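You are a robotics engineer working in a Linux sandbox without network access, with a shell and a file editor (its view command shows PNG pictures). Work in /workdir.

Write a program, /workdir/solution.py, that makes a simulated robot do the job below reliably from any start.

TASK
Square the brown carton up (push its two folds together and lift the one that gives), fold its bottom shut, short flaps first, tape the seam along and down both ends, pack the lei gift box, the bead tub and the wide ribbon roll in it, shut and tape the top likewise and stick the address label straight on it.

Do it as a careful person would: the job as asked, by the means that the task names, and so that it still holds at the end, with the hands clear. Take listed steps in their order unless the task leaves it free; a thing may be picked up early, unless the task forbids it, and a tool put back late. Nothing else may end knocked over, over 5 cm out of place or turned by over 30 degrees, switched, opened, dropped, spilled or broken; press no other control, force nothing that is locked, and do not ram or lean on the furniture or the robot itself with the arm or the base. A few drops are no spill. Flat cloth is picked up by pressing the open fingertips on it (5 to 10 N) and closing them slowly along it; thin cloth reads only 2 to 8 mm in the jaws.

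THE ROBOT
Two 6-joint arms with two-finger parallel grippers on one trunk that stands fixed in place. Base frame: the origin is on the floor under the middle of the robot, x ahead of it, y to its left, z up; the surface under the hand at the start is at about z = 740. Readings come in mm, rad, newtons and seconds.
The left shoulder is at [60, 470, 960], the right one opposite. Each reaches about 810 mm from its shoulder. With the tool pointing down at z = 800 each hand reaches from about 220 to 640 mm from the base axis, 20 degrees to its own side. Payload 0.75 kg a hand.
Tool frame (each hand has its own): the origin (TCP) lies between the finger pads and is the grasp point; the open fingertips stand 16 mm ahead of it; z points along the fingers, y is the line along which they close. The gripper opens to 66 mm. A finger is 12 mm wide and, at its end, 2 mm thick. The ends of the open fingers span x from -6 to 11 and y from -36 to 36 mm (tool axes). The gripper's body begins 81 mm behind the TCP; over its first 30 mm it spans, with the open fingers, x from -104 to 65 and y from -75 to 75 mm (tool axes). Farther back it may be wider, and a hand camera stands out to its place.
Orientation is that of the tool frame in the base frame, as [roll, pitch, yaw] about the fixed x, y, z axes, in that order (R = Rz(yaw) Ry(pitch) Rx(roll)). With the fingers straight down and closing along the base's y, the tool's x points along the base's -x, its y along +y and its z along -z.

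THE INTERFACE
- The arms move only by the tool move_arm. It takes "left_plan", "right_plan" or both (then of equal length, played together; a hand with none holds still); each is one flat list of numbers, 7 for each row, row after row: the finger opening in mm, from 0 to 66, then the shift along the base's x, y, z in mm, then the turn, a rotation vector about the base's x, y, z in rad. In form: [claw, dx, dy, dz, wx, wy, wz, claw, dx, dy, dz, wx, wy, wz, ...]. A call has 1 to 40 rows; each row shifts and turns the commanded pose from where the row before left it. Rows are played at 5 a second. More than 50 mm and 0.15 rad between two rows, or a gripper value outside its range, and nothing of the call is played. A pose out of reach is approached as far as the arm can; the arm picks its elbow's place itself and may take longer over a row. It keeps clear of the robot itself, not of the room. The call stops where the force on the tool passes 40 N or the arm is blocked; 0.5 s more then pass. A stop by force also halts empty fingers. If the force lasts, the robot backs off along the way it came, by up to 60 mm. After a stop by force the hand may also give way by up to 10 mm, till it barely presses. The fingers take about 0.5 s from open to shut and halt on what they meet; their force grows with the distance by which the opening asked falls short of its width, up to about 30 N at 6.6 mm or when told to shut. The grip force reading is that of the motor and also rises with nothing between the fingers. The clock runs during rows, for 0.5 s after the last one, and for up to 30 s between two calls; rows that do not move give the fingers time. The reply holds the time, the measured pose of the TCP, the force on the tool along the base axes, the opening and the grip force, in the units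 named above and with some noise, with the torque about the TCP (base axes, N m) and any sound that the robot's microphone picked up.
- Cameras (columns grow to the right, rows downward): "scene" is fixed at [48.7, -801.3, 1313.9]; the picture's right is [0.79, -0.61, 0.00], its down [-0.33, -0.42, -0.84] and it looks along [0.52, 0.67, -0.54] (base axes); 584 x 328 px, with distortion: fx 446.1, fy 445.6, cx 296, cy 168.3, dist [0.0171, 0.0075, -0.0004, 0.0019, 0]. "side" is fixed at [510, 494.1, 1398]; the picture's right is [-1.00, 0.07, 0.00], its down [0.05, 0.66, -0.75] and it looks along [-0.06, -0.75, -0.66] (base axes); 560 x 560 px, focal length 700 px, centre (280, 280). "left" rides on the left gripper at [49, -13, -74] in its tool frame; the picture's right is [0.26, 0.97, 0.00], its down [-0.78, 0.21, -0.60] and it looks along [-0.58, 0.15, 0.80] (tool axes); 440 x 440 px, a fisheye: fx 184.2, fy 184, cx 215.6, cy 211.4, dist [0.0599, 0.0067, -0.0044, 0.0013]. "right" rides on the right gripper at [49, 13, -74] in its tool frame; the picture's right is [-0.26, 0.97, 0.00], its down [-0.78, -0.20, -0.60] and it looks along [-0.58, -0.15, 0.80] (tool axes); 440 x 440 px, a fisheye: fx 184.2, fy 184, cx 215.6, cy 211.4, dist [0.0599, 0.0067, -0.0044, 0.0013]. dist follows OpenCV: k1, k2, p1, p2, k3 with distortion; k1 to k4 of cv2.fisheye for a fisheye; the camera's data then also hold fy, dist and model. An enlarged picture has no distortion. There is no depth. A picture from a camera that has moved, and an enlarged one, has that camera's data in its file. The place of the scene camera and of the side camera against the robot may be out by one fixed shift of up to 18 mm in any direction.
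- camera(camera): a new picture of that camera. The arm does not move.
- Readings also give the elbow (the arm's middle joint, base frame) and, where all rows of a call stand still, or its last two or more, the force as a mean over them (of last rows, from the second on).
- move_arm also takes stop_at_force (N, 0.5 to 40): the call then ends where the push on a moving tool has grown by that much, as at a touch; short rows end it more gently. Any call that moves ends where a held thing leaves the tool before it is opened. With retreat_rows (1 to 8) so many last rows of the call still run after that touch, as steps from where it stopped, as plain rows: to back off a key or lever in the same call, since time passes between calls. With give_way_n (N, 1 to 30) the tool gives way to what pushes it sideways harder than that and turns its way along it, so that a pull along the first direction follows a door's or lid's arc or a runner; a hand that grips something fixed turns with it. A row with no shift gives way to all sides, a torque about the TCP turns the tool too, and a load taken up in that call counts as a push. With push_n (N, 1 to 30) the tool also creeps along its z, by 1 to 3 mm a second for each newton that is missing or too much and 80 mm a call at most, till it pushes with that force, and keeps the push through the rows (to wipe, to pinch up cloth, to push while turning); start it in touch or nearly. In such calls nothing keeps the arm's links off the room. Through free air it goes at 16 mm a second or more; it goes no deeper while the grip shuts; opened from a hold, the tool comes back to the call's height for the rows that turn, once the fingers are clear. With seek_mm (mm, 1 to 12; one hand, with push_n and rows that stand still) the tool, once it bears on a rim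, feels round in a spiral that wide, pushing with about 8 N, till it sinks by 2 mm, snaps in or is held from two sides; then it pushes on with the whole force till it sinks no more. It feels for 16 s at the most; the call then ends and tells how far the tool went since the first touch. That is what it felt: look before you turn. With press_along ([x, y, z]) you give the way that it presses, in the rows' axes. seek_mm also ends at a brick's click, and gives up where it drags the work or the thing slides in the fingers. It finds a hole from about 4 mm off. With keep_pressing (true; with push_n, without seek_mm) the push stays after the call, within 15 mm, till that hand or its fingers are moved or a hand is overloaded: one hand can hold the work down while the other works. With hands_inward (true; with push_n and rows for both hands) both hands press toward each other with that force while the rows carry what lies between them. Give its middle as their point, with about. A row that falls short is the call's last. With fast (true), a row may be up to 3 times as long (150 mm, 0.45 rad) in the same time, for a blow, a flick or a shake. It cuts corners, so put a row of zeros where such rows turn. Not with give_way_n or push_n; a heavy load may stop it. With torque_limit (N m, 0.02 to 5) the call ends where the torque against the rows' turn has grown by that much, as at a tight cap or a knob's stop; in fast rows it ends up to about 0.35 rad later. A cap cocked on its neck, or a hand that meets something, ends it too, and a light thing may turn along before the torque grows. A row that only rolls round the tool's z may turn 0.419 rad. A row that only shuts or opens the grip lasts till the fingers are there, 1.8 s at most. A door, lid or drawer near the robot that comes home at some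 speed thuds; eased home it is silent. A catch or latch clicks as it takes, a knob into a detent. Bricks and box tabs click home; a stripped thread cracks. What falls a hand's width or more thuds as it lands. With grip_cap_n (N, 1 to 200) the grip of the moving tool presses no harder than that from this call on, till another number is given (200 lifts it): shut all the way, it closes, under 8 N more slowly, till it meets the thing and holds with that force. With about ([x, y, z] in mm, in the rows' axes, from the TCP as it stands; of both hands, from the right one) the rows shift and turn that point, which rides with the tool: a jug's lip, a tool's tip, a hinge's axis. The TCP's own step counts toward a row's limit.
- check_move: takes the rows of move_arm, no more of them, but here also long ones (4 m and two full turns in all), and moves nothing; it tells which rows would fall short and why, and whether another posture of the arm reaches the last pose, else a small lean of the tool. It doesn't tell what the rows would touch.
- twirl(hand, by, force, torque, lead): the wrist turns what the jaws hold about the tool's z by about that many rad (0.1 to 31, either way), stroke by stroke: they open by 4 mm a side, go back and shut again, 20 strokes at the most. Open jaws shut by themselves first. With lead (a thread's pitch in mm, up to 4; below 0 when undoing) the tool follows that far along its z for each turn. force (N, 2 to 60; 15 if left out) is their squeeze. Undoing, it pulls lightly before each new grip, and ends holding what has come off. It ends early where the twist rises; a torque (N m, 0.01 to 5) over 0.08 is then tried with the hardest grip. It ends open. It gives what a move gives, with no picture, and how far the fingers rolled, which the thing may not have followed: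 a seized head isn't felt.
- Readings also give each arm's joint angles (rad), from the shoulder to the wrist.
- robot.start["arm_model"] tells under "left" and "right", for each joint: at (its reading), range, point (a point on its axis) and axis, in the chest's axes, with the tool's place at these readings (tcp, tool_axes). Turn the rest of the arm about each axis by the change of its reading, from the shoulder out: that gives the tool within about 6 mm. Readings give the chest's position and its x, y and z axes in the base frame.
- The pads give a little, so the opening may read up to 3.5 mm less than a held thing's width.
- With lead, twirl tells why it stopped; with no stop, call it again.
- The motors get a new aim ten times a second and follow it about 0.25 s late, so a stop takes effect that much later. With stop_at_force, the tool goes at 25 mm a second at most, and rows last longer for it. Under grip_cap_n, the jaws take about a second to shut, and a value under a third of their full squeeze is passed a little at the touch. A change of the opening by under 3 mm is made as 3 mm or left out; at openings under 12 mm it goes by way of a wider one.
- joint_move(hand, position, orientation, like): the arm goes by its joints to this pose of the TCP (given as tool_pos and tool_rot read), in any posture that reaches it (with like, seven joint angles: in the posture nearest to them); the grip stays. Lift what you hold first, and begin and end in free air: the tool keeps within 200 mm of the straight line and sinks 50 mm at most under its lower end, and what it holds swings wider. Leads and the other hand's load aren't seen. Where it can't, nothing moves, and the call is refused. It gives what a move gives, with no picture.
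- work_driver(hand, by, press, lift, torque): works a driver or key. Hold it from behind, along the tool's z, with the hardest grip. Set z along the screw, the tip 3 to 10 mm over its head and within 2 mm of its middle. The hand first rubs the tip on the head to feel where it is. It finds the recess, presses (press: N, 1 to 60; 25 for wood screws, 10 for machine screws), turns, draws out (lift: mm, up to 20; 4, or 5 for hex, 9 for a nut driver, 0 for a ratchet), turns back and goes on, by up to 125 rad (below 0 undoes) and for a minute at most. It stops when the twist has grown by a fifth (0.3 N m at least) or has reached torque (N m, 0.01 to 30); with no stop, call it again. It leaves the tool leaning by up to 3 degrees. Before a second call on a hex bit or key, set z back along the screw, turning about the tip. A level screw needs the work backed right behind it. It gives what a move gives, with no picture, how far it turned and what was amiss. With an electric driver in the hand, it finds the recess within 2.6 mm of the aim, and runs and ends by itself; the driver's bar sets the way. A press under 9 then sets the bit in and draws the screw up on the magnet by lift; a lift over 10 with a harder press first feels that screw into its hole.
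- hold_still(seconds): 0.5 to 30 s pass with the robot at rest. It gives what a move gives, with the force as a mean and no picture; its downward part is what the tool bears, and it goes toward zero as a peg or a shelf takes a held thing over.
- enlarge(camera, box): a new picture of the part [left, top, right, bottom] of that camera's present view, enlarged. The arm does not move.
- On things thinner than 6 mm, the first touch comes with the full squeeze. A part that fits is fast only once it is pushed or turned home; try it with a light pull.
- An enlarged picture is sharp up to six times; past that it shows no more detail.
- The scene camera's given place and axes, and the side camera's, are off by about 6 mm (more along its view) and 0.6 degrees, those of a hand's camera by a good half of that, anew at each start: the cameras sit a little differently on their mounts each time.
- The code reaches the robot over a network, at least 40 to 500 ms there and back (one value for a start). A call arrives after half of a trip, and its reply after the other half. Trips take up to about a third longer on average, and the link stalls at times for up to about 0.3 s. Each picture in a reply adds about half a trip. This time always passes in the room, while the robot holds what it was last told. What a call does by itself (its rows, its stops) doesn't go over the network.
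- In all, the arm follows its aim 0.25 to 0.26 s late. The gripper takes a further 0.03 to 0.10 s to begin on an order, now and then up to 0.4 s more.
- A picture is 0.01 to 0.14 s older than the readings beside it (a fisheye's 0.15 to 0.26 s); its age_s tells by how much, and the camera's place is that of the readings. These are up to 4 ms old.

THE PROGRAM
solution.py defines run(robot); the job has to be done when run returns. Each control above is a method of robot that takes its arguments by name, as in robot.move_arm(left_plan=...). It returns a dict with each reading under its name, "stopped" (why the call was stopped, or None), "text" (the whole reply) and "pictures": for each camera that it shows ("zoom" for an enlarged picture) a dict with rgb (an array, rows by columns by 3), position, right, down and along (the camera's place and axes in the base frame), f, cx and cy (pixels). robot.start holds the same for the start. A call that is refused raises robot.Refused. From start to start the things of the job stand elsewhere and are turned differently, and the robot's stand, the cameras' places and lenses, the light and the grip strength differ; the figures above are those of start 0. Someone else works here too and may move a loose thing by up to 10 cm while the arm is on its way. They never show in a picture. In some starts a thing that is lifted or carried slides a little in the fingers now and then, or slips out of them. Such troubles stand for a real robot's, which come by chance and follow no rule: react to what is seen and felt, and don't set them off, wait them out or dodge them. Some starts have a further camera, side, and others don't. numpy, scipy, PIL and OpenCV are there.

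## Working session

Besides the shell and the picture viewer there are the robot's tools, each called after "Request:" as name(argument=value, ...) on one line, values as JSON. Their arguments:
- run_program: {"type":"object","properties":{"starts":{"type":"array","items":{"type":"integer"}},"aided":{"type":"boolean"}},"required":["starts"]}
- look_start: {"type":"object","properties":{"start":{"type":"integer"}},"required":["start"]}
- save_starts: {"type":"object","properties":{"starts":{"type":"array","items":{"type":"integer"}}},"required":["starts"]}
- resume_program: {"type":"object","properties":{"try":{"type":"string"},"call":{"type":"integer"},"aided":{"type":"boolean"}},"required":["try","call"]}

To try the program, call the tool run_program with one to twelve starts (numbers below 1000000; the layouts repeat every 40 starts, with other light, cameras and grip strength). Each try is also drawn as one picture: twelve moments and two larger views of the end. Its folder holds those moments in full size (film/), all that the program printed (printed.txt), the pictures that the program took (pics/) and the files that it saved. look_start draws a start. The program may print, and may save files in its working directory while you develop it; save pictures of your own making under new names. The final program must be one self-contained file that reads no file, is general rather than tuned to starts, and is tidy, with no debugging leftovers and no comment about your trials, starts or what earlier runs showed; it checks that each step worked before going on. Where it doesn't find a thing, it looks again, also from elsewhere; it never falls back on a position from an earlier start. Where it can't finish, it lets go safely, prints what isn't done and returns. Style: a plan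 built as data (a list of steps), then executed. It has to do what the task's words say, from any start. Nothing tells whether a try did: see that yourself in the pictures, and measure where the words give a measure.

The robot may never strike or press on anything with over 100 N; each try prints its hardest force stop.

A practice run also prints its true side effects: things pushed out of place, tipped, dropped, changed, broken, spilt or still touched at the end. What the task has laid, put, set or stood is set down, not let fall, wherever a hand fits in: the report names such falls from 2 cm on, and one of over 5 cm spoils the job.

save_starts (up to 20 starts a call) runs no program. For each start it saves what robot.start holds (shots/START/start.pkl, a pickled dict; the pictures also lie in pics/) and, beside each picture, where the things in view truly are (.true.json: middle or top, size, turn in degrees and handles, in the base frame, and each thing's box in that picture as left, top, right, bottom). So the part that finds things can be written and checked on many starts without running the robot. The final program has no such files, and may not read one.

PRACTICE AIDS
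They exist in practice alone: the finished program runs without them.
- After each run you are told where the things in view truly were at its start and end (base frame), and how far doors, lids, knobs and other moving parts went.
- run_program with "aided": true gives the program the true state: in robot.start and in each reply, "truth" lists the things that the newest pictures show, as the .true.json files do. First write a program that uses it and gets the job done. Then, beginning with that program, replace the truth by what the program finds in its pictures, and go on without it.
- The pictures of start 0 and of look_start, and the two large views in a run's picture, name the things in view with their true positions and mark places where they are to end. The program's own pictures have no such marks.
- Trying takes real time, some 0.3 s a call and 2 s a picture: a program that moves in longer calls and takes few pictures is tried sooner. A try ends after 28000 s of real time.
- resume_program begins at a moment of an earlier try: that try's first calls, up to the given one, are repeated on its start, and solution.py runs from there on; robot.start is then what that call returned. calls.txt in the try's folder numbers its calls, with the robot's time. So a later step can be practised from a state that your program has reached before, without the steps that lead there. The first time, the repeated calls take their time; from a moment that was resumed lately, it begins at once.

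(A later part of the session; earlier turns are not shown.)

```bash
cd /workdir && wc -l src/*.py && cat src/a_geom.py src/b_arm.py
```

```text
   112 src/a_geom.py
   265 src/b_arm.py
   304 src/c_room.py
    92 src/d_sight.py
   357 src/e_eyes.py
   913 src/f_job.py
    55 src/g_plan.py
  2098 total
import numpy as np
from scipy.spatial.transform import Rotation

# ---------------------------------------------------------------- geometry

UP = np.array([0.0, 0.0, 1.0])


def vec(*values):
    return np.array(values, float)


def length(v):
    return np.linalg.norm(v, axis=-1)


def unit(v):
    return np.asarray(v, float) / length(v)[..., None]


def points(x, y, z):
    return np.stack(np.broadcast_arrays(x, y, z), -1).astype(float)


def rot(rotvec):
    return Rotation.from_rotvec(rotvec).as_matrix()


def rotvec(matrix):
    return Rotation.from_matrix(matrix).as_rotvec()


def axis_turn(degrees, i, j):
    angle = np.radians(degrees)
    R = np.zeros(np.shape(angle) + (3, 3)) + np.eye(3)
    R[..., i, i] = R[..., j, j] = np.cos(angle)
    R[..., j, i], R[..., i, j] = np.sin(angle), -np.sin(angle)
    return R


def rot_x(degrees):
    return axis_turn(degrees, 1, 2)


def rot_y(degrees):
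    return axis_turn(degrees, 2, 0)


def rot_z(degrees):
    return axis_turn(degrees, 0, 1)


def lean(heading, tilt, roll=0):
    """Tool axes for fingers that lean from straight down toward a heading (degrees)."""
    return rot_z(heading) @ rot_y(180 - tilt) @ rot_z(roll)


def aimed(along, closing):
    """Tool axes for fingers that point along one direction and close about along another."""
    z = unit(along)
    x = unit(np.cross(closing, z))
    return np.stack(np.broadcast_arrays(x, np.cross(z, x), z), -1)


def bearing(v):
    return np.degrees(np.arctan2(v[..., 1], v[..., 0]))


def wrap(degrees, period=360):
    return (degrees + period / 2) % period - period / 2


def grid(*ranges):
    """All combinations of the values, as one row for each range."""
    return np.array(np.meshgrid(*ranges, indexing="ij"), float).reshape(len(ranges), -1)


class Frame:
    """A rigid pose, or an array of them; calling it maps its own coordinates into the outer frame."""

    def __init__(self, p=(0, 0, 0), R=np.eye(3)):
        self.p, self.R = np.array(p, float), np.array(R, float)

    def __call__(self, *point):
        return self.p + self.way(*point)

    def way(self, *direction):
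        direction = np.asarray(direction[0], float) if len(direction) == 1 else points(*direction)
        return direction @ self.R.T if self.R.ndim == 2 else (self.R @ direction[..., None])[..., 0]

    def __matmul__(self, other):
        return Frame(self(other.p), self.R @ other.R)

    def inverse(self):
        back = Frame(R=np.swapaxes(self.R, -1, -2))
        return Frame(-back.way(self.p), back.R)

    def shifted(self, shift):
        return Frame(self.p + shift, self.R)

    def toward(self, other, part):
        turn = rot(part * rotvec(other.R @ self.R.T))
        return Frame(self.p + part * (other.p - self.p), turn @ self.R)

    @property
    def yaw(self):
        return bearing(self.R[..., 0])


def placed(own_point, at, R):
    """The pose with these axes that has its own point at a place."""
    return Frame(at - Frame(R=R).way(own_point), R)
from a_geom import *
import re
from dataclasses import dataclass, field, replace

# ---------------------------------------------------------------- the arms

HANDS = ("left", "right")
OTHER = dict(zip(HANDS, HANDS[::-1]))
SHOULDER = {"left": vec(60, 470, 960), "right": vec(60, -470, 960)}
UPPER_ARM, FOREARM, HAND, CRANK = 305.85, 300.0, 199.7, 0.196
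JOINT_RANGE = np.array([[-3.054, 3.054], [-1.815, 1.2217], [0.035, 3.107],
                        [-3.054, 3.054], [-1.8326, 2.199], [-3.054, 3.054]])
JOINT_SIGNS = {"left": vec(-1, 1, 1, -1, 1, -1), "right": np.ones(6)}
STIFFNESS = vec(65, 265, 227, 78, 90, 10.4) * 1e3   # N mm per rad
SAG = vec(0, 1.87, 2, 12, 10, 0) * 1e-6            # rad per N mm of the arm's own weight
FRICTION = vec(1, 3, 5.6, 4.6, 5, 4) * 1e-3         # rad that a moving joint trails by
LOAD_FRICTION = vec(0, 1.45, 0, 0, 0, 0) * 1e-6     # more of it, per N mm of weight


HOOK = [lambda *a: None]   # note(
def note(*a): return HOOK[0](*a)


class Trouble(Exception):
    """A step did not come out as it should."""


def chain(hand, q):
    """The tool's pose, and each joint's place and axis."""
    d = np.moveaxis(np.degrees(q), -1, 0)
    waist = rot_z(d[0])
    elbow = SHOULDER[hand] + (waist @ rot_y(d[1] + np.degrees(CRANK)))[..., 2] * UPPER_ARM
    forearm = waist @ rot_y(d[1] + d[2]) @ rot_z(d[3])
    wrist = elbow + forearm[..., 2] * FOREARM
    R = forearm @ rot_y(d[4]) @ rot_z(d[5])
    places = np.broadcast_arrays(SHOULDER[hand], SHOULDER[hand], elbow, wrist, wrist, wrist)
    axes = np.broadcast_arrays(UP, waist[..., 1], waist[..., 1], forearm[..., 2], forearm[..., 1], R[..., 2])
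    return Frame(wrist + R[..., 2] * HAND, R), np.array(places), np.array(axes)


def posture(hand, pose, flip=1):
    """The joint angles that give a tool pose, with the wrist bent one way or the other, and the reach left."""
    w = pose(0, 0, -HAND) - SHOULDER[hand]
    spare = UPPER_ARM + FOREARM - length(w)
    d = np.clip(length(w), 10, UPPER_ARM + FOREARM - 0.01)
    rise = np.arccos((UPPER_ARM ** 2 + d * d - FOREARM ** 2) / (2 * UPPER_ARM * d))
    bend = np.arccos((d * d - UPPER_ARM ** 2 - FOREARM ** 2) / (2 * UPPER_ARM * FOREARM))
    q = [np.radians(bearing(w)), np.arctan2(length(w[..., :2]), w[..., 2]) - rise - CRANK, bend + CRANK]
    M = rot_y(-np.degrees(q[1] + q[2])) @ rot_z(-np.degrees(q[0])) @ pose.R
    q += [np.arctan2(flip * M[..., 1, 2], flip * M[..., 0, 2]), flip * np.arccos(np.clip(M[..., 2, 2], -1, 1)),
          np.arctan2(flip * M[..., 2, 1], -flip * M[..., 2, 0])]
    return np.stack(q, -1), spare


def torques(places, axes, point, force, joints=6):
    """Joint torques (N mm) of a force at a point that the first so many joints carry."""
    torque = np.einsum("i...j,i...j->...i", axes, np.cross(point - places, force))
    torque[..., joints:] = 0
    return torque


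def own_weight(tool, places, axes):
    shoulder, _, elbow, wrist = places[:4]
    return (torques(places, axes, 0.3 * shoulder + 0.7 * elbow, -7.85 * UP, 2)
            + torques(places, axes, 0.4 * elbow + 0.6 * wrist, -7.26 * UP, 3)
            + torques(places, axes, tool(-10, 0, -120), -9.32 * UP))


@dataclass
class Aim:
    """Where a tool is to be, how far open, and with what force it is to push there."""
    pose: Frame = None
    grip: float = None
    push: np.ndarray = field(default_factory=lambda: np.zeros(3))
    carton: object = None   # the carton as it will be by then, where the move changes it
    flip: int = 1           # the way that the wrist is bent
    q: np.ndarray = None    # the joint angles, where the arm is to go there by its joints


class Arm:
    """Turns aims into rows, making up for the soft joints' sag and friction."""

    camera_error = Frame()                  # how its camera sits, against how it is said to
    contact = vec(0, 0, 12)                 # where in the tool frame its pushes act
    load, load_at = 0.0, vec(0, 0, 0)       # the weight that it carries, and where
    cargo, holds = np.zeros((0, 4)), 0.0    # that thing as balls in the tool frame, and its width

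    def __init__(self, hand, reading):
        self.hand = hand
        self.offset = np.zeros(6)   # true joint angles less their readings
        self.read(reading)
        self.restart(self.width, sagging=0.6)

    def empty(self):
        self.contact, self.load, self.cargo, self.holds = Arm.contact, Arm.load, Arm.cargo, Arm.holds

    def read(self, reading):
        get = lambda name: reading[f"{self.hand}_{name}"]
        self.reading = Frame(get("tool_pos"), Rotation.from_euler("xyz", get("tool_rot")).as_matrix())
        self.force = np.array(reading.get(f"{self.hand}_mean force") or get("force"), float)
        self.width = get("width")
        self.joints = np.delete(get("joint angles"), 2) * JOINT_SIGNS[self.hand]

    @property
    def pose(self):
        """Where the tool truly is."""
        true, read = (chain(self.hand, q)[0] for q in (self.joints + self.offset, self.joints))
        return true @ read.inverse() @ self.reading

    def restart(self, grip, sagging=0.0):
        """Take the measured pose as the commanded one, as the robot does after a stop."""
        self.q = self.loaded = self.joints + self.offset
        self.aim = Aim(self.pose, min(grip, 66), flip=np.sign(self.q[4]))
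        sag = sagging * SAG * own_weight(*chain(self.hand, self.q))
        self.command = chain(self.hand, self.joints - sag)[0] if sagging else self.reading
        self.slack = np.zeros(6)
        self.trim = np.zeros(6)

    def rebase(self):
        """Keep the command as it is, now that the offsets are known."""
        command = self.command
        self.restart(self.aim.grip)
        self.command = command

    def pushing(self, q, push):
        """The joint angles that are commanded to push with a force in a posture."""
        tool, places, axes = chain(self.hand, q)
        return q + torques(places, axes, tool(self.contact), push) / STIFFNESS

    def order(self, aim):
        """The opening and the pose to command for an aim."""
        self.q, spare = posture(self.hand, aim.pose, aim.flip) if aim.q is None else (aim.q, 0)
        self.aim = replace(aim, flip=np.sign(self.q[4]), q=None)
        if spare < 0:
            raise Trouble(f"a place is out of the {self.hand} arm's reach")
        tool, places, axes = chain(self.hand, self.q)
        weight = own_weight(tool, places, axes)
        load = torques(places, axes, tool(self.load_at), self.load * UP)
        loaded = self.pushing(self.q, aim.push) + self.trim + load / STIFFNESS
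        self.slack = np.clip(self.slack + (loaded - self.loaded) / 0.004, -1, 1)
        self.loaded = loaded
        friction = FRICTION + LOAD_FRICTION * np.abs(weight)
        self.motors = loaded - self.offset - SAG * weight + 0.9 * friction * self.slack
        return 0 if self.holds else aim.grip, chain(self.hand, self.motors)[0]

    def rows(self, orders):
        rows, self.sent = [], [self.command]
        for grip, pose in orders:
            shift, turn = pose.p - self.command.p, rotvec(pose.R @ self.command.R.T)
            shift *= min(1, 49.5 / (length(shift) + 1e-9))
            turn *= min(1, 0.149 / (length(turn) + 1e-9))
            self.command = Frame(self.command.p + shift, rot(turn) @ self.command.R)
            self.sent.append(self.command)
            rows += [float(v) for v in (grip, *shift, *turn)]
        return rows

    def cut_short(self, row, missing):
        """Account for a call that ended so many mm before the end of a row."""
        before, after = self.sent[row - 1:row + 1]
        self.command = after.toward(before, min(missing / (length(after.p - before.p) + 1e-6), 1))
        self.rebase()


class Arms:
    """Both arms, moved together through lists of aims."""

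    def __init__(self, robot):
        self.robot = robot
        self.arm = {hand: Arm(hand, robot.start) for hand in HANDS}

    def __getitem__(self, hand):
        return self.arm[hand]

    def move(self, speed=150, turn=35, wait=0, **paths):
        """Play left= and right= aims leg by leg, at so many mm and degrees a second."""
        paths = {h: list(p) if isinstance(p, list) else [p] for h, p in paths.items() if p}
        rows = {hand: [] for hand in paths}
        for leg in range(max(map(len, paths.values()))):
            legs, count = {}, 1
            for hand, path in paths.items():
                old = self[hand].aim
                new = path[leg] if leg < len(path) else old
                new = Aim(new) if isinstance(new, Frame) else new
                new = replace(new, pose=new.pose or old.pose, grip=old.grip if new.grip is None else new.grip)
                angle = np.degrees(length(rotvec(new.pose.R @ old.pose.R.T)))
                seconds = max(length(new.pose.p - old.pose.p) / speed, angle / turn, length(new.push - old.push) / 20)
                legs[hand], count = (old, self[hand].q, new), max(count, int(np.ceil(5 * seconds - 0.05)))
            for hand, (old, q, new) in legs.items():
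                for part in np.arange(1, count + 1) / count:
                    rows[hand].append(self[hand].order(Aim(
                        old.pose.toward(new.pose, part), new.grip, old.push + part * (new.push - old.push),
                        flip=old.flip, q=None if new.q is None else q + part * (new.q - q))))
        for hand in rows:
            rows[hand] += rows[hand][-1:] * wait
        self.play(rows)

    def play(self, orders, **options):
        """Send orders as rows. An empty hand that has only brushed past something goes on."""
        while any(orders.values()):
            reply = self.robot.move_arm(**options, **{f"{hand}_plan": self[hand].rows(some[:40])
                                                      for hand, some in orders.items()})
            stop, short = reply["stopped"], {key.split()[0]: reply[key] for key in reply if "out of reach" in key}
            brushed = re.search(r"row (\d+) \((\w+) hand\): the held thing left", stop or "")
            brushed = brushed and not self[brushed[2]].holds and int(brushed[1])
            for hand, arm in self.arm.items():
                arm.read(reply)
                if stop and hand not in orders:
                    arm.command = arm.reading
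                    self.robot.move_arm(**{f"{hand}_plan": arm.rows([arm.order(arm.aim)] * 2)})
                elif brushed:
                    arm.command = arm.reading
                elif stop:
                    arm.restart(orders[hand][0][0])
                elif short and hand in orders:
                    missing = re.search(r"short by ([\d.]+)", str(short.get(hand)))
                    arm.cut_short(int(re.search(r"\d+", str(short))[0]), float(missing[1]) if missing else 0)
            if (stop or short) and not brushed:
                raise Trouble(f"a move ended early: {stop or short}")
            orders = {hand: some[min(brushed, len(some) - 1) if brushed else 40:] for hand, some in orders.items()}

    def swing(self, hand, aims):
        """Go a short way by the joints, as rows hardly can where the wrist is straight."""
        arm, before = self[hand], dict(vars(self[hand]))
        arm.command = arm.order(aims[-1])[1]
        try:
            reply = self.robot.joint_move(hand=hand, position=arm.command.p.tolist(),
                                          orientation=Rotation.from_matrix(arm.command.R).as_euler("xyz").tolist(),
                                          like=np.insert(arm.motors * JOINT_SIGNS[hand], 2, 0).tolist())
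        except self.robot.Refused:
            note("refused", hand)
            vars(arm).update(before)
            return self.move(**{hand: aims}, speed=120, turn=20)
        for each in self.arm.values():
            each.read(reply)
        if reply["stopped"]:
            arm.restart(arm.aim.grip)
            raise Trouble("a move ended early: " + reply["stopped"])

    def check_posture(self, hand):
        arm = self[hand]
        if np.abs(arm.joints + arm.offset - arm.q).max() > 0.3:
            arm.rebase()
            raise Trouble(f"the {hand} arm has not come to its place")

    def rest(self, seconds):
        reply = self.robot.hold_still(seconds=seconds)
        for arm in self.arm.values():
            arm.read(reply)

    def squeeze(self, hand, force=200):
        """Shut the fingers with no more than this force."""
        arm = self[hand]
        self.play({hand: [arm.order(replace(arm.aim, grip=0))] * 6}, grip_cap_n=force)
        return arm.width

    def settle(self, *hands, within=1.5, tries=2):
        """Trim the commands until the free-standing tools read as aimed."""
        for _ in range(tries):
            off = [h for h in hands if np.linalg.norm(self[h].pose.p - self[h].aim.pose.p) > within]
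            if not off:
                return
            for hand in off:
                arm = self[hand]
                arm.trim += 0.8 * np.clip(arm.q - posture(hand, arm.pose, arm.aim.flip)[0], -0.03, 0.03)
            self.move(**{hand: self[hand].aim for hand in off})
```

```bash
cd /workdir && cat src/c_room.py src/g_plan.py
```

```text
from b_arm import *
from contextlib import contextmanager, suppress
from functools import cache
from scipy.spatial.distance import cdist

# ---------------------------------------------------------------- keeping clear

# The hand as balls (x, y, z, radius) in the tool frame; a finger's y counts from its tip's inner face.
FINGER_BALLS = np.array([(x, y, z, r) for xs, y, z, r in [
    ((-1.5, 5.5), 1.2, 14.5, 1.5), ((-3, 6), 2.7, 8, 2.3), ((-5, 6), 4.5, 0, 3), ((-7, 6), 7.3, -10, 5),
    ((-8, 6), 10, -20, 7), ((-12, 12), 13, -35, 8.5), ((-17, 17), 16, -50, 10), ((-17, 17), 17, -68, 10)]
    for x in xs])
BODY_BALLS = np.array(
    [(x, y, -90, 12) for x in (-9, 9) for y in (-66, -46, 46, 66)]
    + [(x, y, -90, 12) for x in (-17, 17) for y in (-24, 0, 24)]
    + [(x, y, -117, 18) for x in (-28, -6) for y in (-12, 12)]
    + [(x, y, z, 13) for x in (-107, -76) for y in (-13, 13) for z in (-103, -126)]
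    + [(50, 0, -85, 22), (-52, 0, -135, 15), (0, 0, -150, 30), (0, 0, -175, 30), (0, 0, -200, 32)], float)


def arm_balls(hand, q, width, cargo=np.zeros((0, 4)), grown=True):
    """The whole arm as balls, each grown by the room that it is to keep: none at the fingertips."""
    tool, (shoulder, _, elbow, wrist, _, _), _ = chain(hand, q)
    fingers = FINGER_BALLS + (0, width / 2, 0, 0)
    balls = np.vstack([fingers, fingers * (1, -1, 1, 1), BODY_BALLS])
    balls[:, 3] += grown * np.minimum(0.11 * (16 - balls[:, 2]) - 4, 12)
    balls = np.vstack([balls, cargo])
    links = np.concatenate([np.linspace(wrist, elbow, 9)[1:], np.linspace(elbow, shoulder, 8)[1:4]])
    centres = np.concatenate([tool.p[..., None, :] + balls[:, :3] @ np.swapaxes(tool.R, -1, -2),
                              np.moveaxis(links, 0, -2)], -2)
    radii = np.r_[balls[:, 3], np.full(len(links), 46)]
    return np.concatenate([centres, np.broadcast_to(radii[:, None], centres[..., :1].shape)], -1)


@dataclass
class Block:
    """A box or an upright drum: the pose of its middle, and its size."""
    pose: Frame
    size: tuple
    round: bool = False

    def corners(self):
        return self.pose(grid((-1, 1), (-1, 1), (-1, 1)).T * self.size / 2)

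    def distance(self, at):
        own = (at - self.pose.p) @ self.pose.R
        x, y, z = np.moveaxis(np.abs(own) - np.asarray(self.size) / 2, -1, 0)
        if self.round:
            x, y = length(own[..., :2]) - self.size[0] / 2, -np.inf
        outside = np.sqrt(np.maximum(x, 0) ** 2 + np.maximum(y, 0) ** 2 + np.maximum(z, 0) ** 2)
        return outside + np.minimum(np.maximum(np.maximum(x, y), z), 0)


def distances(balls, blocks, others=None):
    """How far each ball is from the nearest block or other ball."""
    flat = balls.reshape(-1, 4)
    nearest = np.min([block.distance(flat[:, :3]) for block in blocks], 0, initial=np.inf)
    if others is not None:
        nearest = np.minimum(nearest, (cdist(flat[:, :3], others[:, :3]) - others[:, 3]).min(1) + 6)
    return (nearest - flat[:, 3]).reshape(balls.shape[:-1])


TABLE_Z = 740.0
PLATFORM = [Block(Frame((0, 0, 735)), (360, 1400, 200))] + [
    Block(Frame((60, y, 880)), (200, 180, 170)) for y in (470, -470)]

# ---------------------------------------------------------------- the carton

CARD, FLAP, SHUT = 3.2, 76.0, (90,) * 4
END, SIDE, TOP = 113.2, 78.2, 52.5            # the shut carton's outer faces, from its middle
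WALLS = [(220.0, 101.0), (150.0, 94.0)] * 2   # length and height, in turn round the carton


@dataclass
class Carton:
    """The carton about its middle: x along the long walls, z along the folds between the walls."""
    pose: Frame
    angle: float = 90.0              # between the first wall and the second
    upper: tuple = (0, 0, 0, 0)      # how far each flap at the +z end is folded in
    lower: tuple = (0, 0, 0, 0)

    def wall(self, i):
        """The middle of a wall, with x along it and y into the carton."""
        turn = rot_z(180 * (i // 2) + self.angle * (i % 2))
        across = rot_z(180 * ((i + 1) // 2) + self.angle * ((i + 1) % 2))[:, 0] * WALLS[i - 1][0] / 2
        return self.pose @ Frame(-across - turn[:, 1] * CARD / 2, turn)

    def flap(self, i, angle=None, end=1):
        """The middle of a flap's crease, with z toward its free edge and y out of its inner face."""
        if angle is None:
            angle = (self.upper if end > 0 else self.lower)[i]
        return self.wall(i) @ Frame((0, 0, end * WALLS[i][1] / 2), rot_y(90 - 90 * end) @ rot_x(-angle))

    def blocks(self):
        blocks = [Block(self.wall(i), (length, CARD, height)) for i, (length, height) in enumerate(WALLS)]
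        for end in (1, -1):
            blocks += [Block(self.flap(i, end=end) @ Frame((0, 0, FLAP / 2)), (length - 6, CARD, FLAP))
                       for i, (length, _) in enumerate(WALLS)]
        return blocks

    def opened(self, angle):
        """The same carton opened to another angle, with its first wall where it is."""
        other = replace(self, angle=angle)
        return replace(other, pose=other.pose.shifted(self.wall(0).p - other.wall(0).p))

    def set_down(self, pose, height=0):
        """The same carton in another pose, raised or sunk till it stands so high above the table."""
        lowest = min(block.corners()[:, 2].min() for block in replace(self, pose=pose).blocks())
        return replace(self, pose=pose.shifted((TABLE_Z + height - lowest) * UP))

    def renamed(self):
        """The same carton, with its axes turned so that its ends change names."""
        swap = lambda flaps: tuple(flaps[i] for i in (2, 1, 0, 3))
        return Carton(self.pose @ Frame(R=rot_x(180)), 180 - self.angle, swap(self.lower), swap(self.upper))


# ---------------------------------------------------------------- the tape gun
# Its axes, as it lies: x from the handle to the nose, y the way that the tape trails, z up.

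GUN_GRIP, GUN_ROLL, ROLLER = vec(-43, -17, -4), vec(35.5, 8.5, -1), vec(141.5, -50.5, -1)
ROLLER_RADIUS, GUN_WEIGHT, HANDLE_WIDTH = 12.0, 3.0, 21.8
GUN_HELD = placed(GUN_GRIP, vec(8, 0, 2), rot_y(-49) @ np.diag([1, -1, -1]))   # about how it hangs in the tool frame
GUN_BALLS = np.array([(x, -17, 0, 22) for x in (-140, -115, -90, -65)]
                     + [(*(GUN_ROLL + rot_z(a)[:, 0] * 28), 34) for a in range(0, 360, 60)]
                     + [(x, y, -26, 12) for x in (-30, 0, 30, 60) for y in (-20, 15)]
                     + [(x, y - x / 2, -26, 12) for x in (80, 100, 120) for y in (14, 32)]
                     + [(*(ROLLER + (0, 0, z)), 5) for z in (-26, 22)])


# ---------------------------------------------------------------- choosing postures and ways

PARKED = {"left": Aim(Frame((370, 330, 1000), lean(-20, 0)), 66), "right": Aim(Frame((370, -470, 1000), lean(20, 0)), 66)}


class Room:
    """What stands round the arms, and the choice of postures and ways that keep clear of it."""

    ENOUGH = vec(25, 12, 12, 12)   # spare reach (mm), wrist bend and joint travel (degrees), room (mm)
    SAFE, BARE = vec(-3, -5, -3, -5), vec(-7, -7, -6.5, -8)   # the least of these to plan on, and to make do with
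    least = BARE
    strain, limit = 0, np.inf      # how awkward a plan is so far, and from where on it is given up

    def __init__(self, arms):
        self.arms = arms
        self.things = {"robot": PLATFORM, "table": [Block(Frame((600, 0, TABLE_Z - 20)), (800, 2000, 40))]}
        self.carton = None

    def blocks(self, carton=None, without=()):
        carton = carton or self.carton
        things = dict(self.things, carton=carton.blocks() if carton else [])
        return [block for name, blocks in things.items() if name not in without for block in blocks]

    def balls(self, hand, aim=None):
        arm = self.arms[hand]
        aim = aim or arm.aim
        return arm_balls(hand, posture(hand, aim.pose, aim.flip)[0], max(aim.grip, arm.holds), arm.cargo)

    def strains(self, margins):
        return (np.maximum(1 - margins / self.ENOUGH, 0) ** 2).sum(-1) + 99 * (margins < self.least).any(-1)

    def allow(self, room, what):
        self.bear(self.strains(vec(99, 99, 99, room)), what)

    def bear(self, strain, what):
        self.strain += strain
        if strain >= 99 or self.strain >= self.limit:
            raise Trouble(f"the {what} has no room")

    @contextmanager
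    def trying(self):
        """Try a part of a plan that has alternatives."""
        before = self.strain
        try:
            yield
        except Trouble:
            self.strain = before

    def choose(self, hand, path, options, cost=0, beside=None, without=(), flips=(1, -1), tips=-9):
        """Of the lists of aims path(*option), one for each column of options, the easiest to follow.

        With beside, the other hand follows those aims meanwhile; if it is empty, that hand is left out.
        The fingertips may touch things, unless tips gives the room for them to keep.
        """
        arm, other = self.arms[hand], OTHER[hand]
        flip = np.repeat(flips, options.shape[1])
        cost = np.tile(np.broadcast_to(cost - np.min(cost), options.shape[1]), len(flips)) + 0.03 * (flip != arm.aim.flip)
        options, count = np.tile(options, len(flips)), len(flip)
        aims = path(*options)
        beside = [self.arms[other].aim] if beside is None else beside
        solved = [posture(hand, aim.pose.shifted(np.zeros((count, 3))), flip) for aim in aims]
        q, reach = np.array([q for q, _ in solved]), np.min([spare for _, spare in solved], 0) - 8
        low, high = JOINT_RANGE.T + arm.offset
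        travel = np.degrees(np.minimum(q - low, high - q).min((0, 2))) - 7
        travel -= 99 * (np.abs(np.diff(q, axis=0)).max((0, 2), initial=0) > 2)
        margins = np.column_stack([reach, np.degrees(abs(q[..., 4]).min(0)) - 17, travel, np.full(count, 99)])

        @cache
        def around(i):
            """What is in the way of an aim, and the other arm as commanded, which the robot itself keeps clear of."""
            blocks = self.blocks(aims[i].carton, without)
            if not beside:
                return blocks, None, None
            aim = beside[min(i, len(beside) - 1)]
            commanded = self.arms[other].pushing(posture(other, aim.pose, aim.flip)[0], aim.push)
            return blocks, self.balls(other, aim), arm_balls(other, commanded, aim.grip)

        unseen, strains = np.ones(count, bool), lambda: self.strains(margins, self.ENOUGH) + cost
        spare = min(99, self.limit - self.strain)
        while unseen[best := strains().argmin()] and strains()[best] < (worst := strains()[~unseen].min(initial=spare)):
            some = np.flatnonzero(unseen)[np.argsort(strains()[unseen], kind="stable")[:64]]
            unseen[some] = False
            for i in np.arange(-1, len(aims) - 1) % len(aims):
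                some = some[strains()[some] < worst]
                if len(some):
                    balls = arm_balls(hand, q[i, some], max(aims[i].grip, arm.holds), arm.cargo)
                    balls[..., 3] = np.maximum(balls[..., 3], tips)
                    room = distances(balls, *around(i)[:2])
                    room = np.where((balls[..., 3] < 6) & (room > 0), 99, room).min(1)
                    if beside and np.any(aims[i].push):
                        balls = arm_balls(hand, arm.pushing(q[i, some], aims[i].push), aims[i].grip)
                        room = np.minimum(room, distances(balls, [], around(i)[2]).min(1) + 6)
                    margins[some, 3] = np.minimum(margins[some, 3], room)
        self.margins, self.chosen = margins[best], options[:, best]
        self.bear(strains()[best], f"{hand} arm")
        return [replace(aim, flip=flip[best]) for aim in path(*self.chosen)]

    def best_spot(self, plan, spots, cost, patience=45):
        """Of the columns of spots, one where plan(*spot) is easy for its cost: sought at random, and round the best."""
        scaled = spots.T / (np.ptp(spots, axis=1) + 1)
        untried = list(np.argsort(cost.argsort().argsort() * np.random.default_rng(0).random(len(cost)) ** 2))
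        best, idle = None, 0
        while untried and (best is None or idle < patience):
            i = untried.pop(0 if best is None or idle % 3 else length(scaled[untried] - scaled[best]).argmin())
            self.strain, self.least, idle = 0, self.SAFE, idle + (cost[i] < self.limit)
            with suppress(Trouble):
                self.bear(cost[i], "carton")
                plan(*spots[:, i])
                best, idle, self.limit = i, 0, self.strain - 0.02
        self.limit, self.least = np.inf, self.BARE
        if best is None:
            raise Trouble("there is no free place on the table")
        return spots[:, best]

    def way(self, hand, aim, others):
        """Postures that lead to an aim through free air: straight, or else up, round and down again."""
        arm, blocks, random = self.arms[hand], self.blocks(), np.random.default_rng(0)
        start, end = arm.q, posture(hand, aim.pose, aim.flip)[0]

        def room(q, wide=0):
            balls = arm_balls(hand, q, max(aim.grip, arm.holds), arm.cargo)
            balls[..., 3] = np.maximum(balls[..., 3], 10) + wide * (abs(q[..., 4:5]) < 0.25)
            return balls[..., :3], distances(balls, blocks, others)

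        def clear(q, slope):
            """Parts that begin or end close to something have to draw away from it steadily."""
            places, left = room(q, 200 * slope)
            needed = [there - 2 + slope * length(places - place) for place, there in ends]
            return np.all(left >= np.minimum(10, np.minimum(*needed)))

        def detour(spread):
            rises = random.uniform(-50, 220, (2, 1)).clip(0, 700 * spread) * (UP + random.normal(0, 0.25, (2, 3)))
            up, down = (posture(hand, at.pose.shifted(rise), at.flip)[0] for at, rise in zip((arm.aim, aim), rises))
            between = up + random.random() * (down - up) + spread * random.normal((0, -0.7, 0, 0, 0, 0))
            low = np.min([np.maximum(JOINT_RANGE[:, 0] + 0.15, (-2, -2, 0.5, -3, -3, -3)), start, end], 0)
            high = np.max([JOINT_RANGE[:, 1] - 0.15, start, end], 0)
            corners = np.clip([start, up, between, down, end], low, high)
            return corners, np.r_[0, np.cumsum(np.abs(np.diff(corners, axis=0) * (2, 2, 2, 1, 1, 1)).max(1) + 1e-6)]

        ends = room(start), room(end)
        for slope, spread in grid((0.15, 0.03, 0), (0, 0.1, 0.2, 0.2, 0.3, 0.3, 0.4, 0.4, 0.6, 0.6, 0.9)).T:
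            for corners, along in sorted((detour(spread) for _ in range(40 if spread else 1)), key=lambda d: d[1][-1]):
                at = lambda parts: np.column_stack([np.interp(parts * along[-1], along, c) for c in corners.T])
                if all(clear(at(np.linspace(0, 1, n)[1:-1]), slope) for n in (10, int(along[-1] / 0.035) + 3)):
                    steps = np.r_[0.3, 0.7, np.ones(int(along[-1] / 0.11)), 0.7, 0.3]
                    return at(np.cumsum(steps) / steps.sum())
        raise Trouble(f"the {hand} arm finds no free way")

    def travel(self, **aims):
        """Bring the hands to their aims, together where their ways lie apart."""
        ways, sweeps = {}, {}
        free = lambda hand: distances(self.balls(hand, aims[hand]), [], self.balls(OTHER[hand])).min()
        order = sorted(aims, key=free, reverse=True)
        if len(order) == 2 and free(order[0]) < 15:
            self.travel(**{order[1]: PARKED[order[1]]})
        for hand in order:
            arm, other = self.arms[hand], OTHER[hand]
            qs = self.way(hand, aims[hand], self.balls(other, aims[other] if other in ways else None))
            ways[hand] = [Aim(chain(hand, q)[0], aims[hand].grip, q=q) for q in qs]
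            sweeps[hand] = arm_balls(hand, np.vstack([arm.q, qs[::-2]]), 66, arm.cargo).reshape(-1, 4)
        straight = {hand: [i for i, aim in enumerate(way) if abs(aim.q[4]) < 0.22] for hand, way in ways.items()}
        apart = len(ways) < 2 or distances(sweeps["left"], [], sweeps["right"]).min() > 5
        if ways and apart and not any(straight.values()):
            self.arms.move(**ways, speed=240, turn=42)
            return
        for hand, way in ways.items():
            done = 0
            for i in straight[hand] + [len(way)]:
                if i > done and i - 1 not in straight[hand]:
                    self.arms.move(**{hand: way[done:i]}, speed=240, turn=42)
                    done = i
                if i < len(way) and (i + 1 not in straight[hand] or i % 6 == 0):
                    self.arms.swing(hand, way[min(done, i):i + 2])
                    done = i + 2
            self.arms.check_posture(hand)
from f_job import *

# ---------------------------------------------------------------- the plan

TRIES = 5
PLAN = [
    ("find the things", Job.survey),
    ("make room beside the carton", Job.clear_gun),
    ("square the carton up", Job.square),
    ("stand it bottom up", Job.stand_on_end),
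    ("fold the bottom's short flaps", Job.fold_short_flaps),
    ("fold the bottom's far long flap", Job.fold_far_flap),
    ("fold the bottom's near long flap", Job.fold_near_flap),
    ("tape the bottom", Job.tape),
    ("turn the carton over", Job.turn_over),
    ("bend the long flaps out of the way", Job.spread_flaps, -88),
    ("pack the lei gift box", Job.pack, "gift box"),
    ("pack the ribbon roll", Job.pack, "ribbon roll"),
    ("pack the bead tub", Job.pack, "bead tub"),
    ("fold the top's short flaps", Job.fold_short_flaps),
    ("fold the top's far long flap", Job.fold_far_flap),
    ("fold the top's near long flap", Job.fold_near_flap),
    ("tape the top", Job.tape),
    ("take the label off its backing", Job.take_label),
    ("lay it on the carton", Job.lay_label),
    ("press it on", Job.press_label),
    ("put the tape gun back", Job.restore_gun),
    ("take the hands away", Job.park, *HANDS),
]


def attempt(job, name, action, *arguments):
    """Try a step till its checks pass; after a failure the hands let go and it begins with a new look."""
    failures = (Trouble, job.arms.robot.Refused)
    for failed in range(TRIES):
        try:
            if failed:
                job.recover()
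            action(job, *arguments)
            return True
        except failures as trouble:
            note("trouble", trouble)
            print(f"{name}: {trouble}")
    for finish in (job.recover, partial(job.park, *HANDS)):
        with suppress(*failures):
            finish()
    return False


def run(robot):
    job = Job(robot)
    for number, step in enumerate(PLAN):
        if not attempt(job, *step):
            print("Not done: " + "; ".join(name for name, *_ in PLAN[number:]))
            return
```

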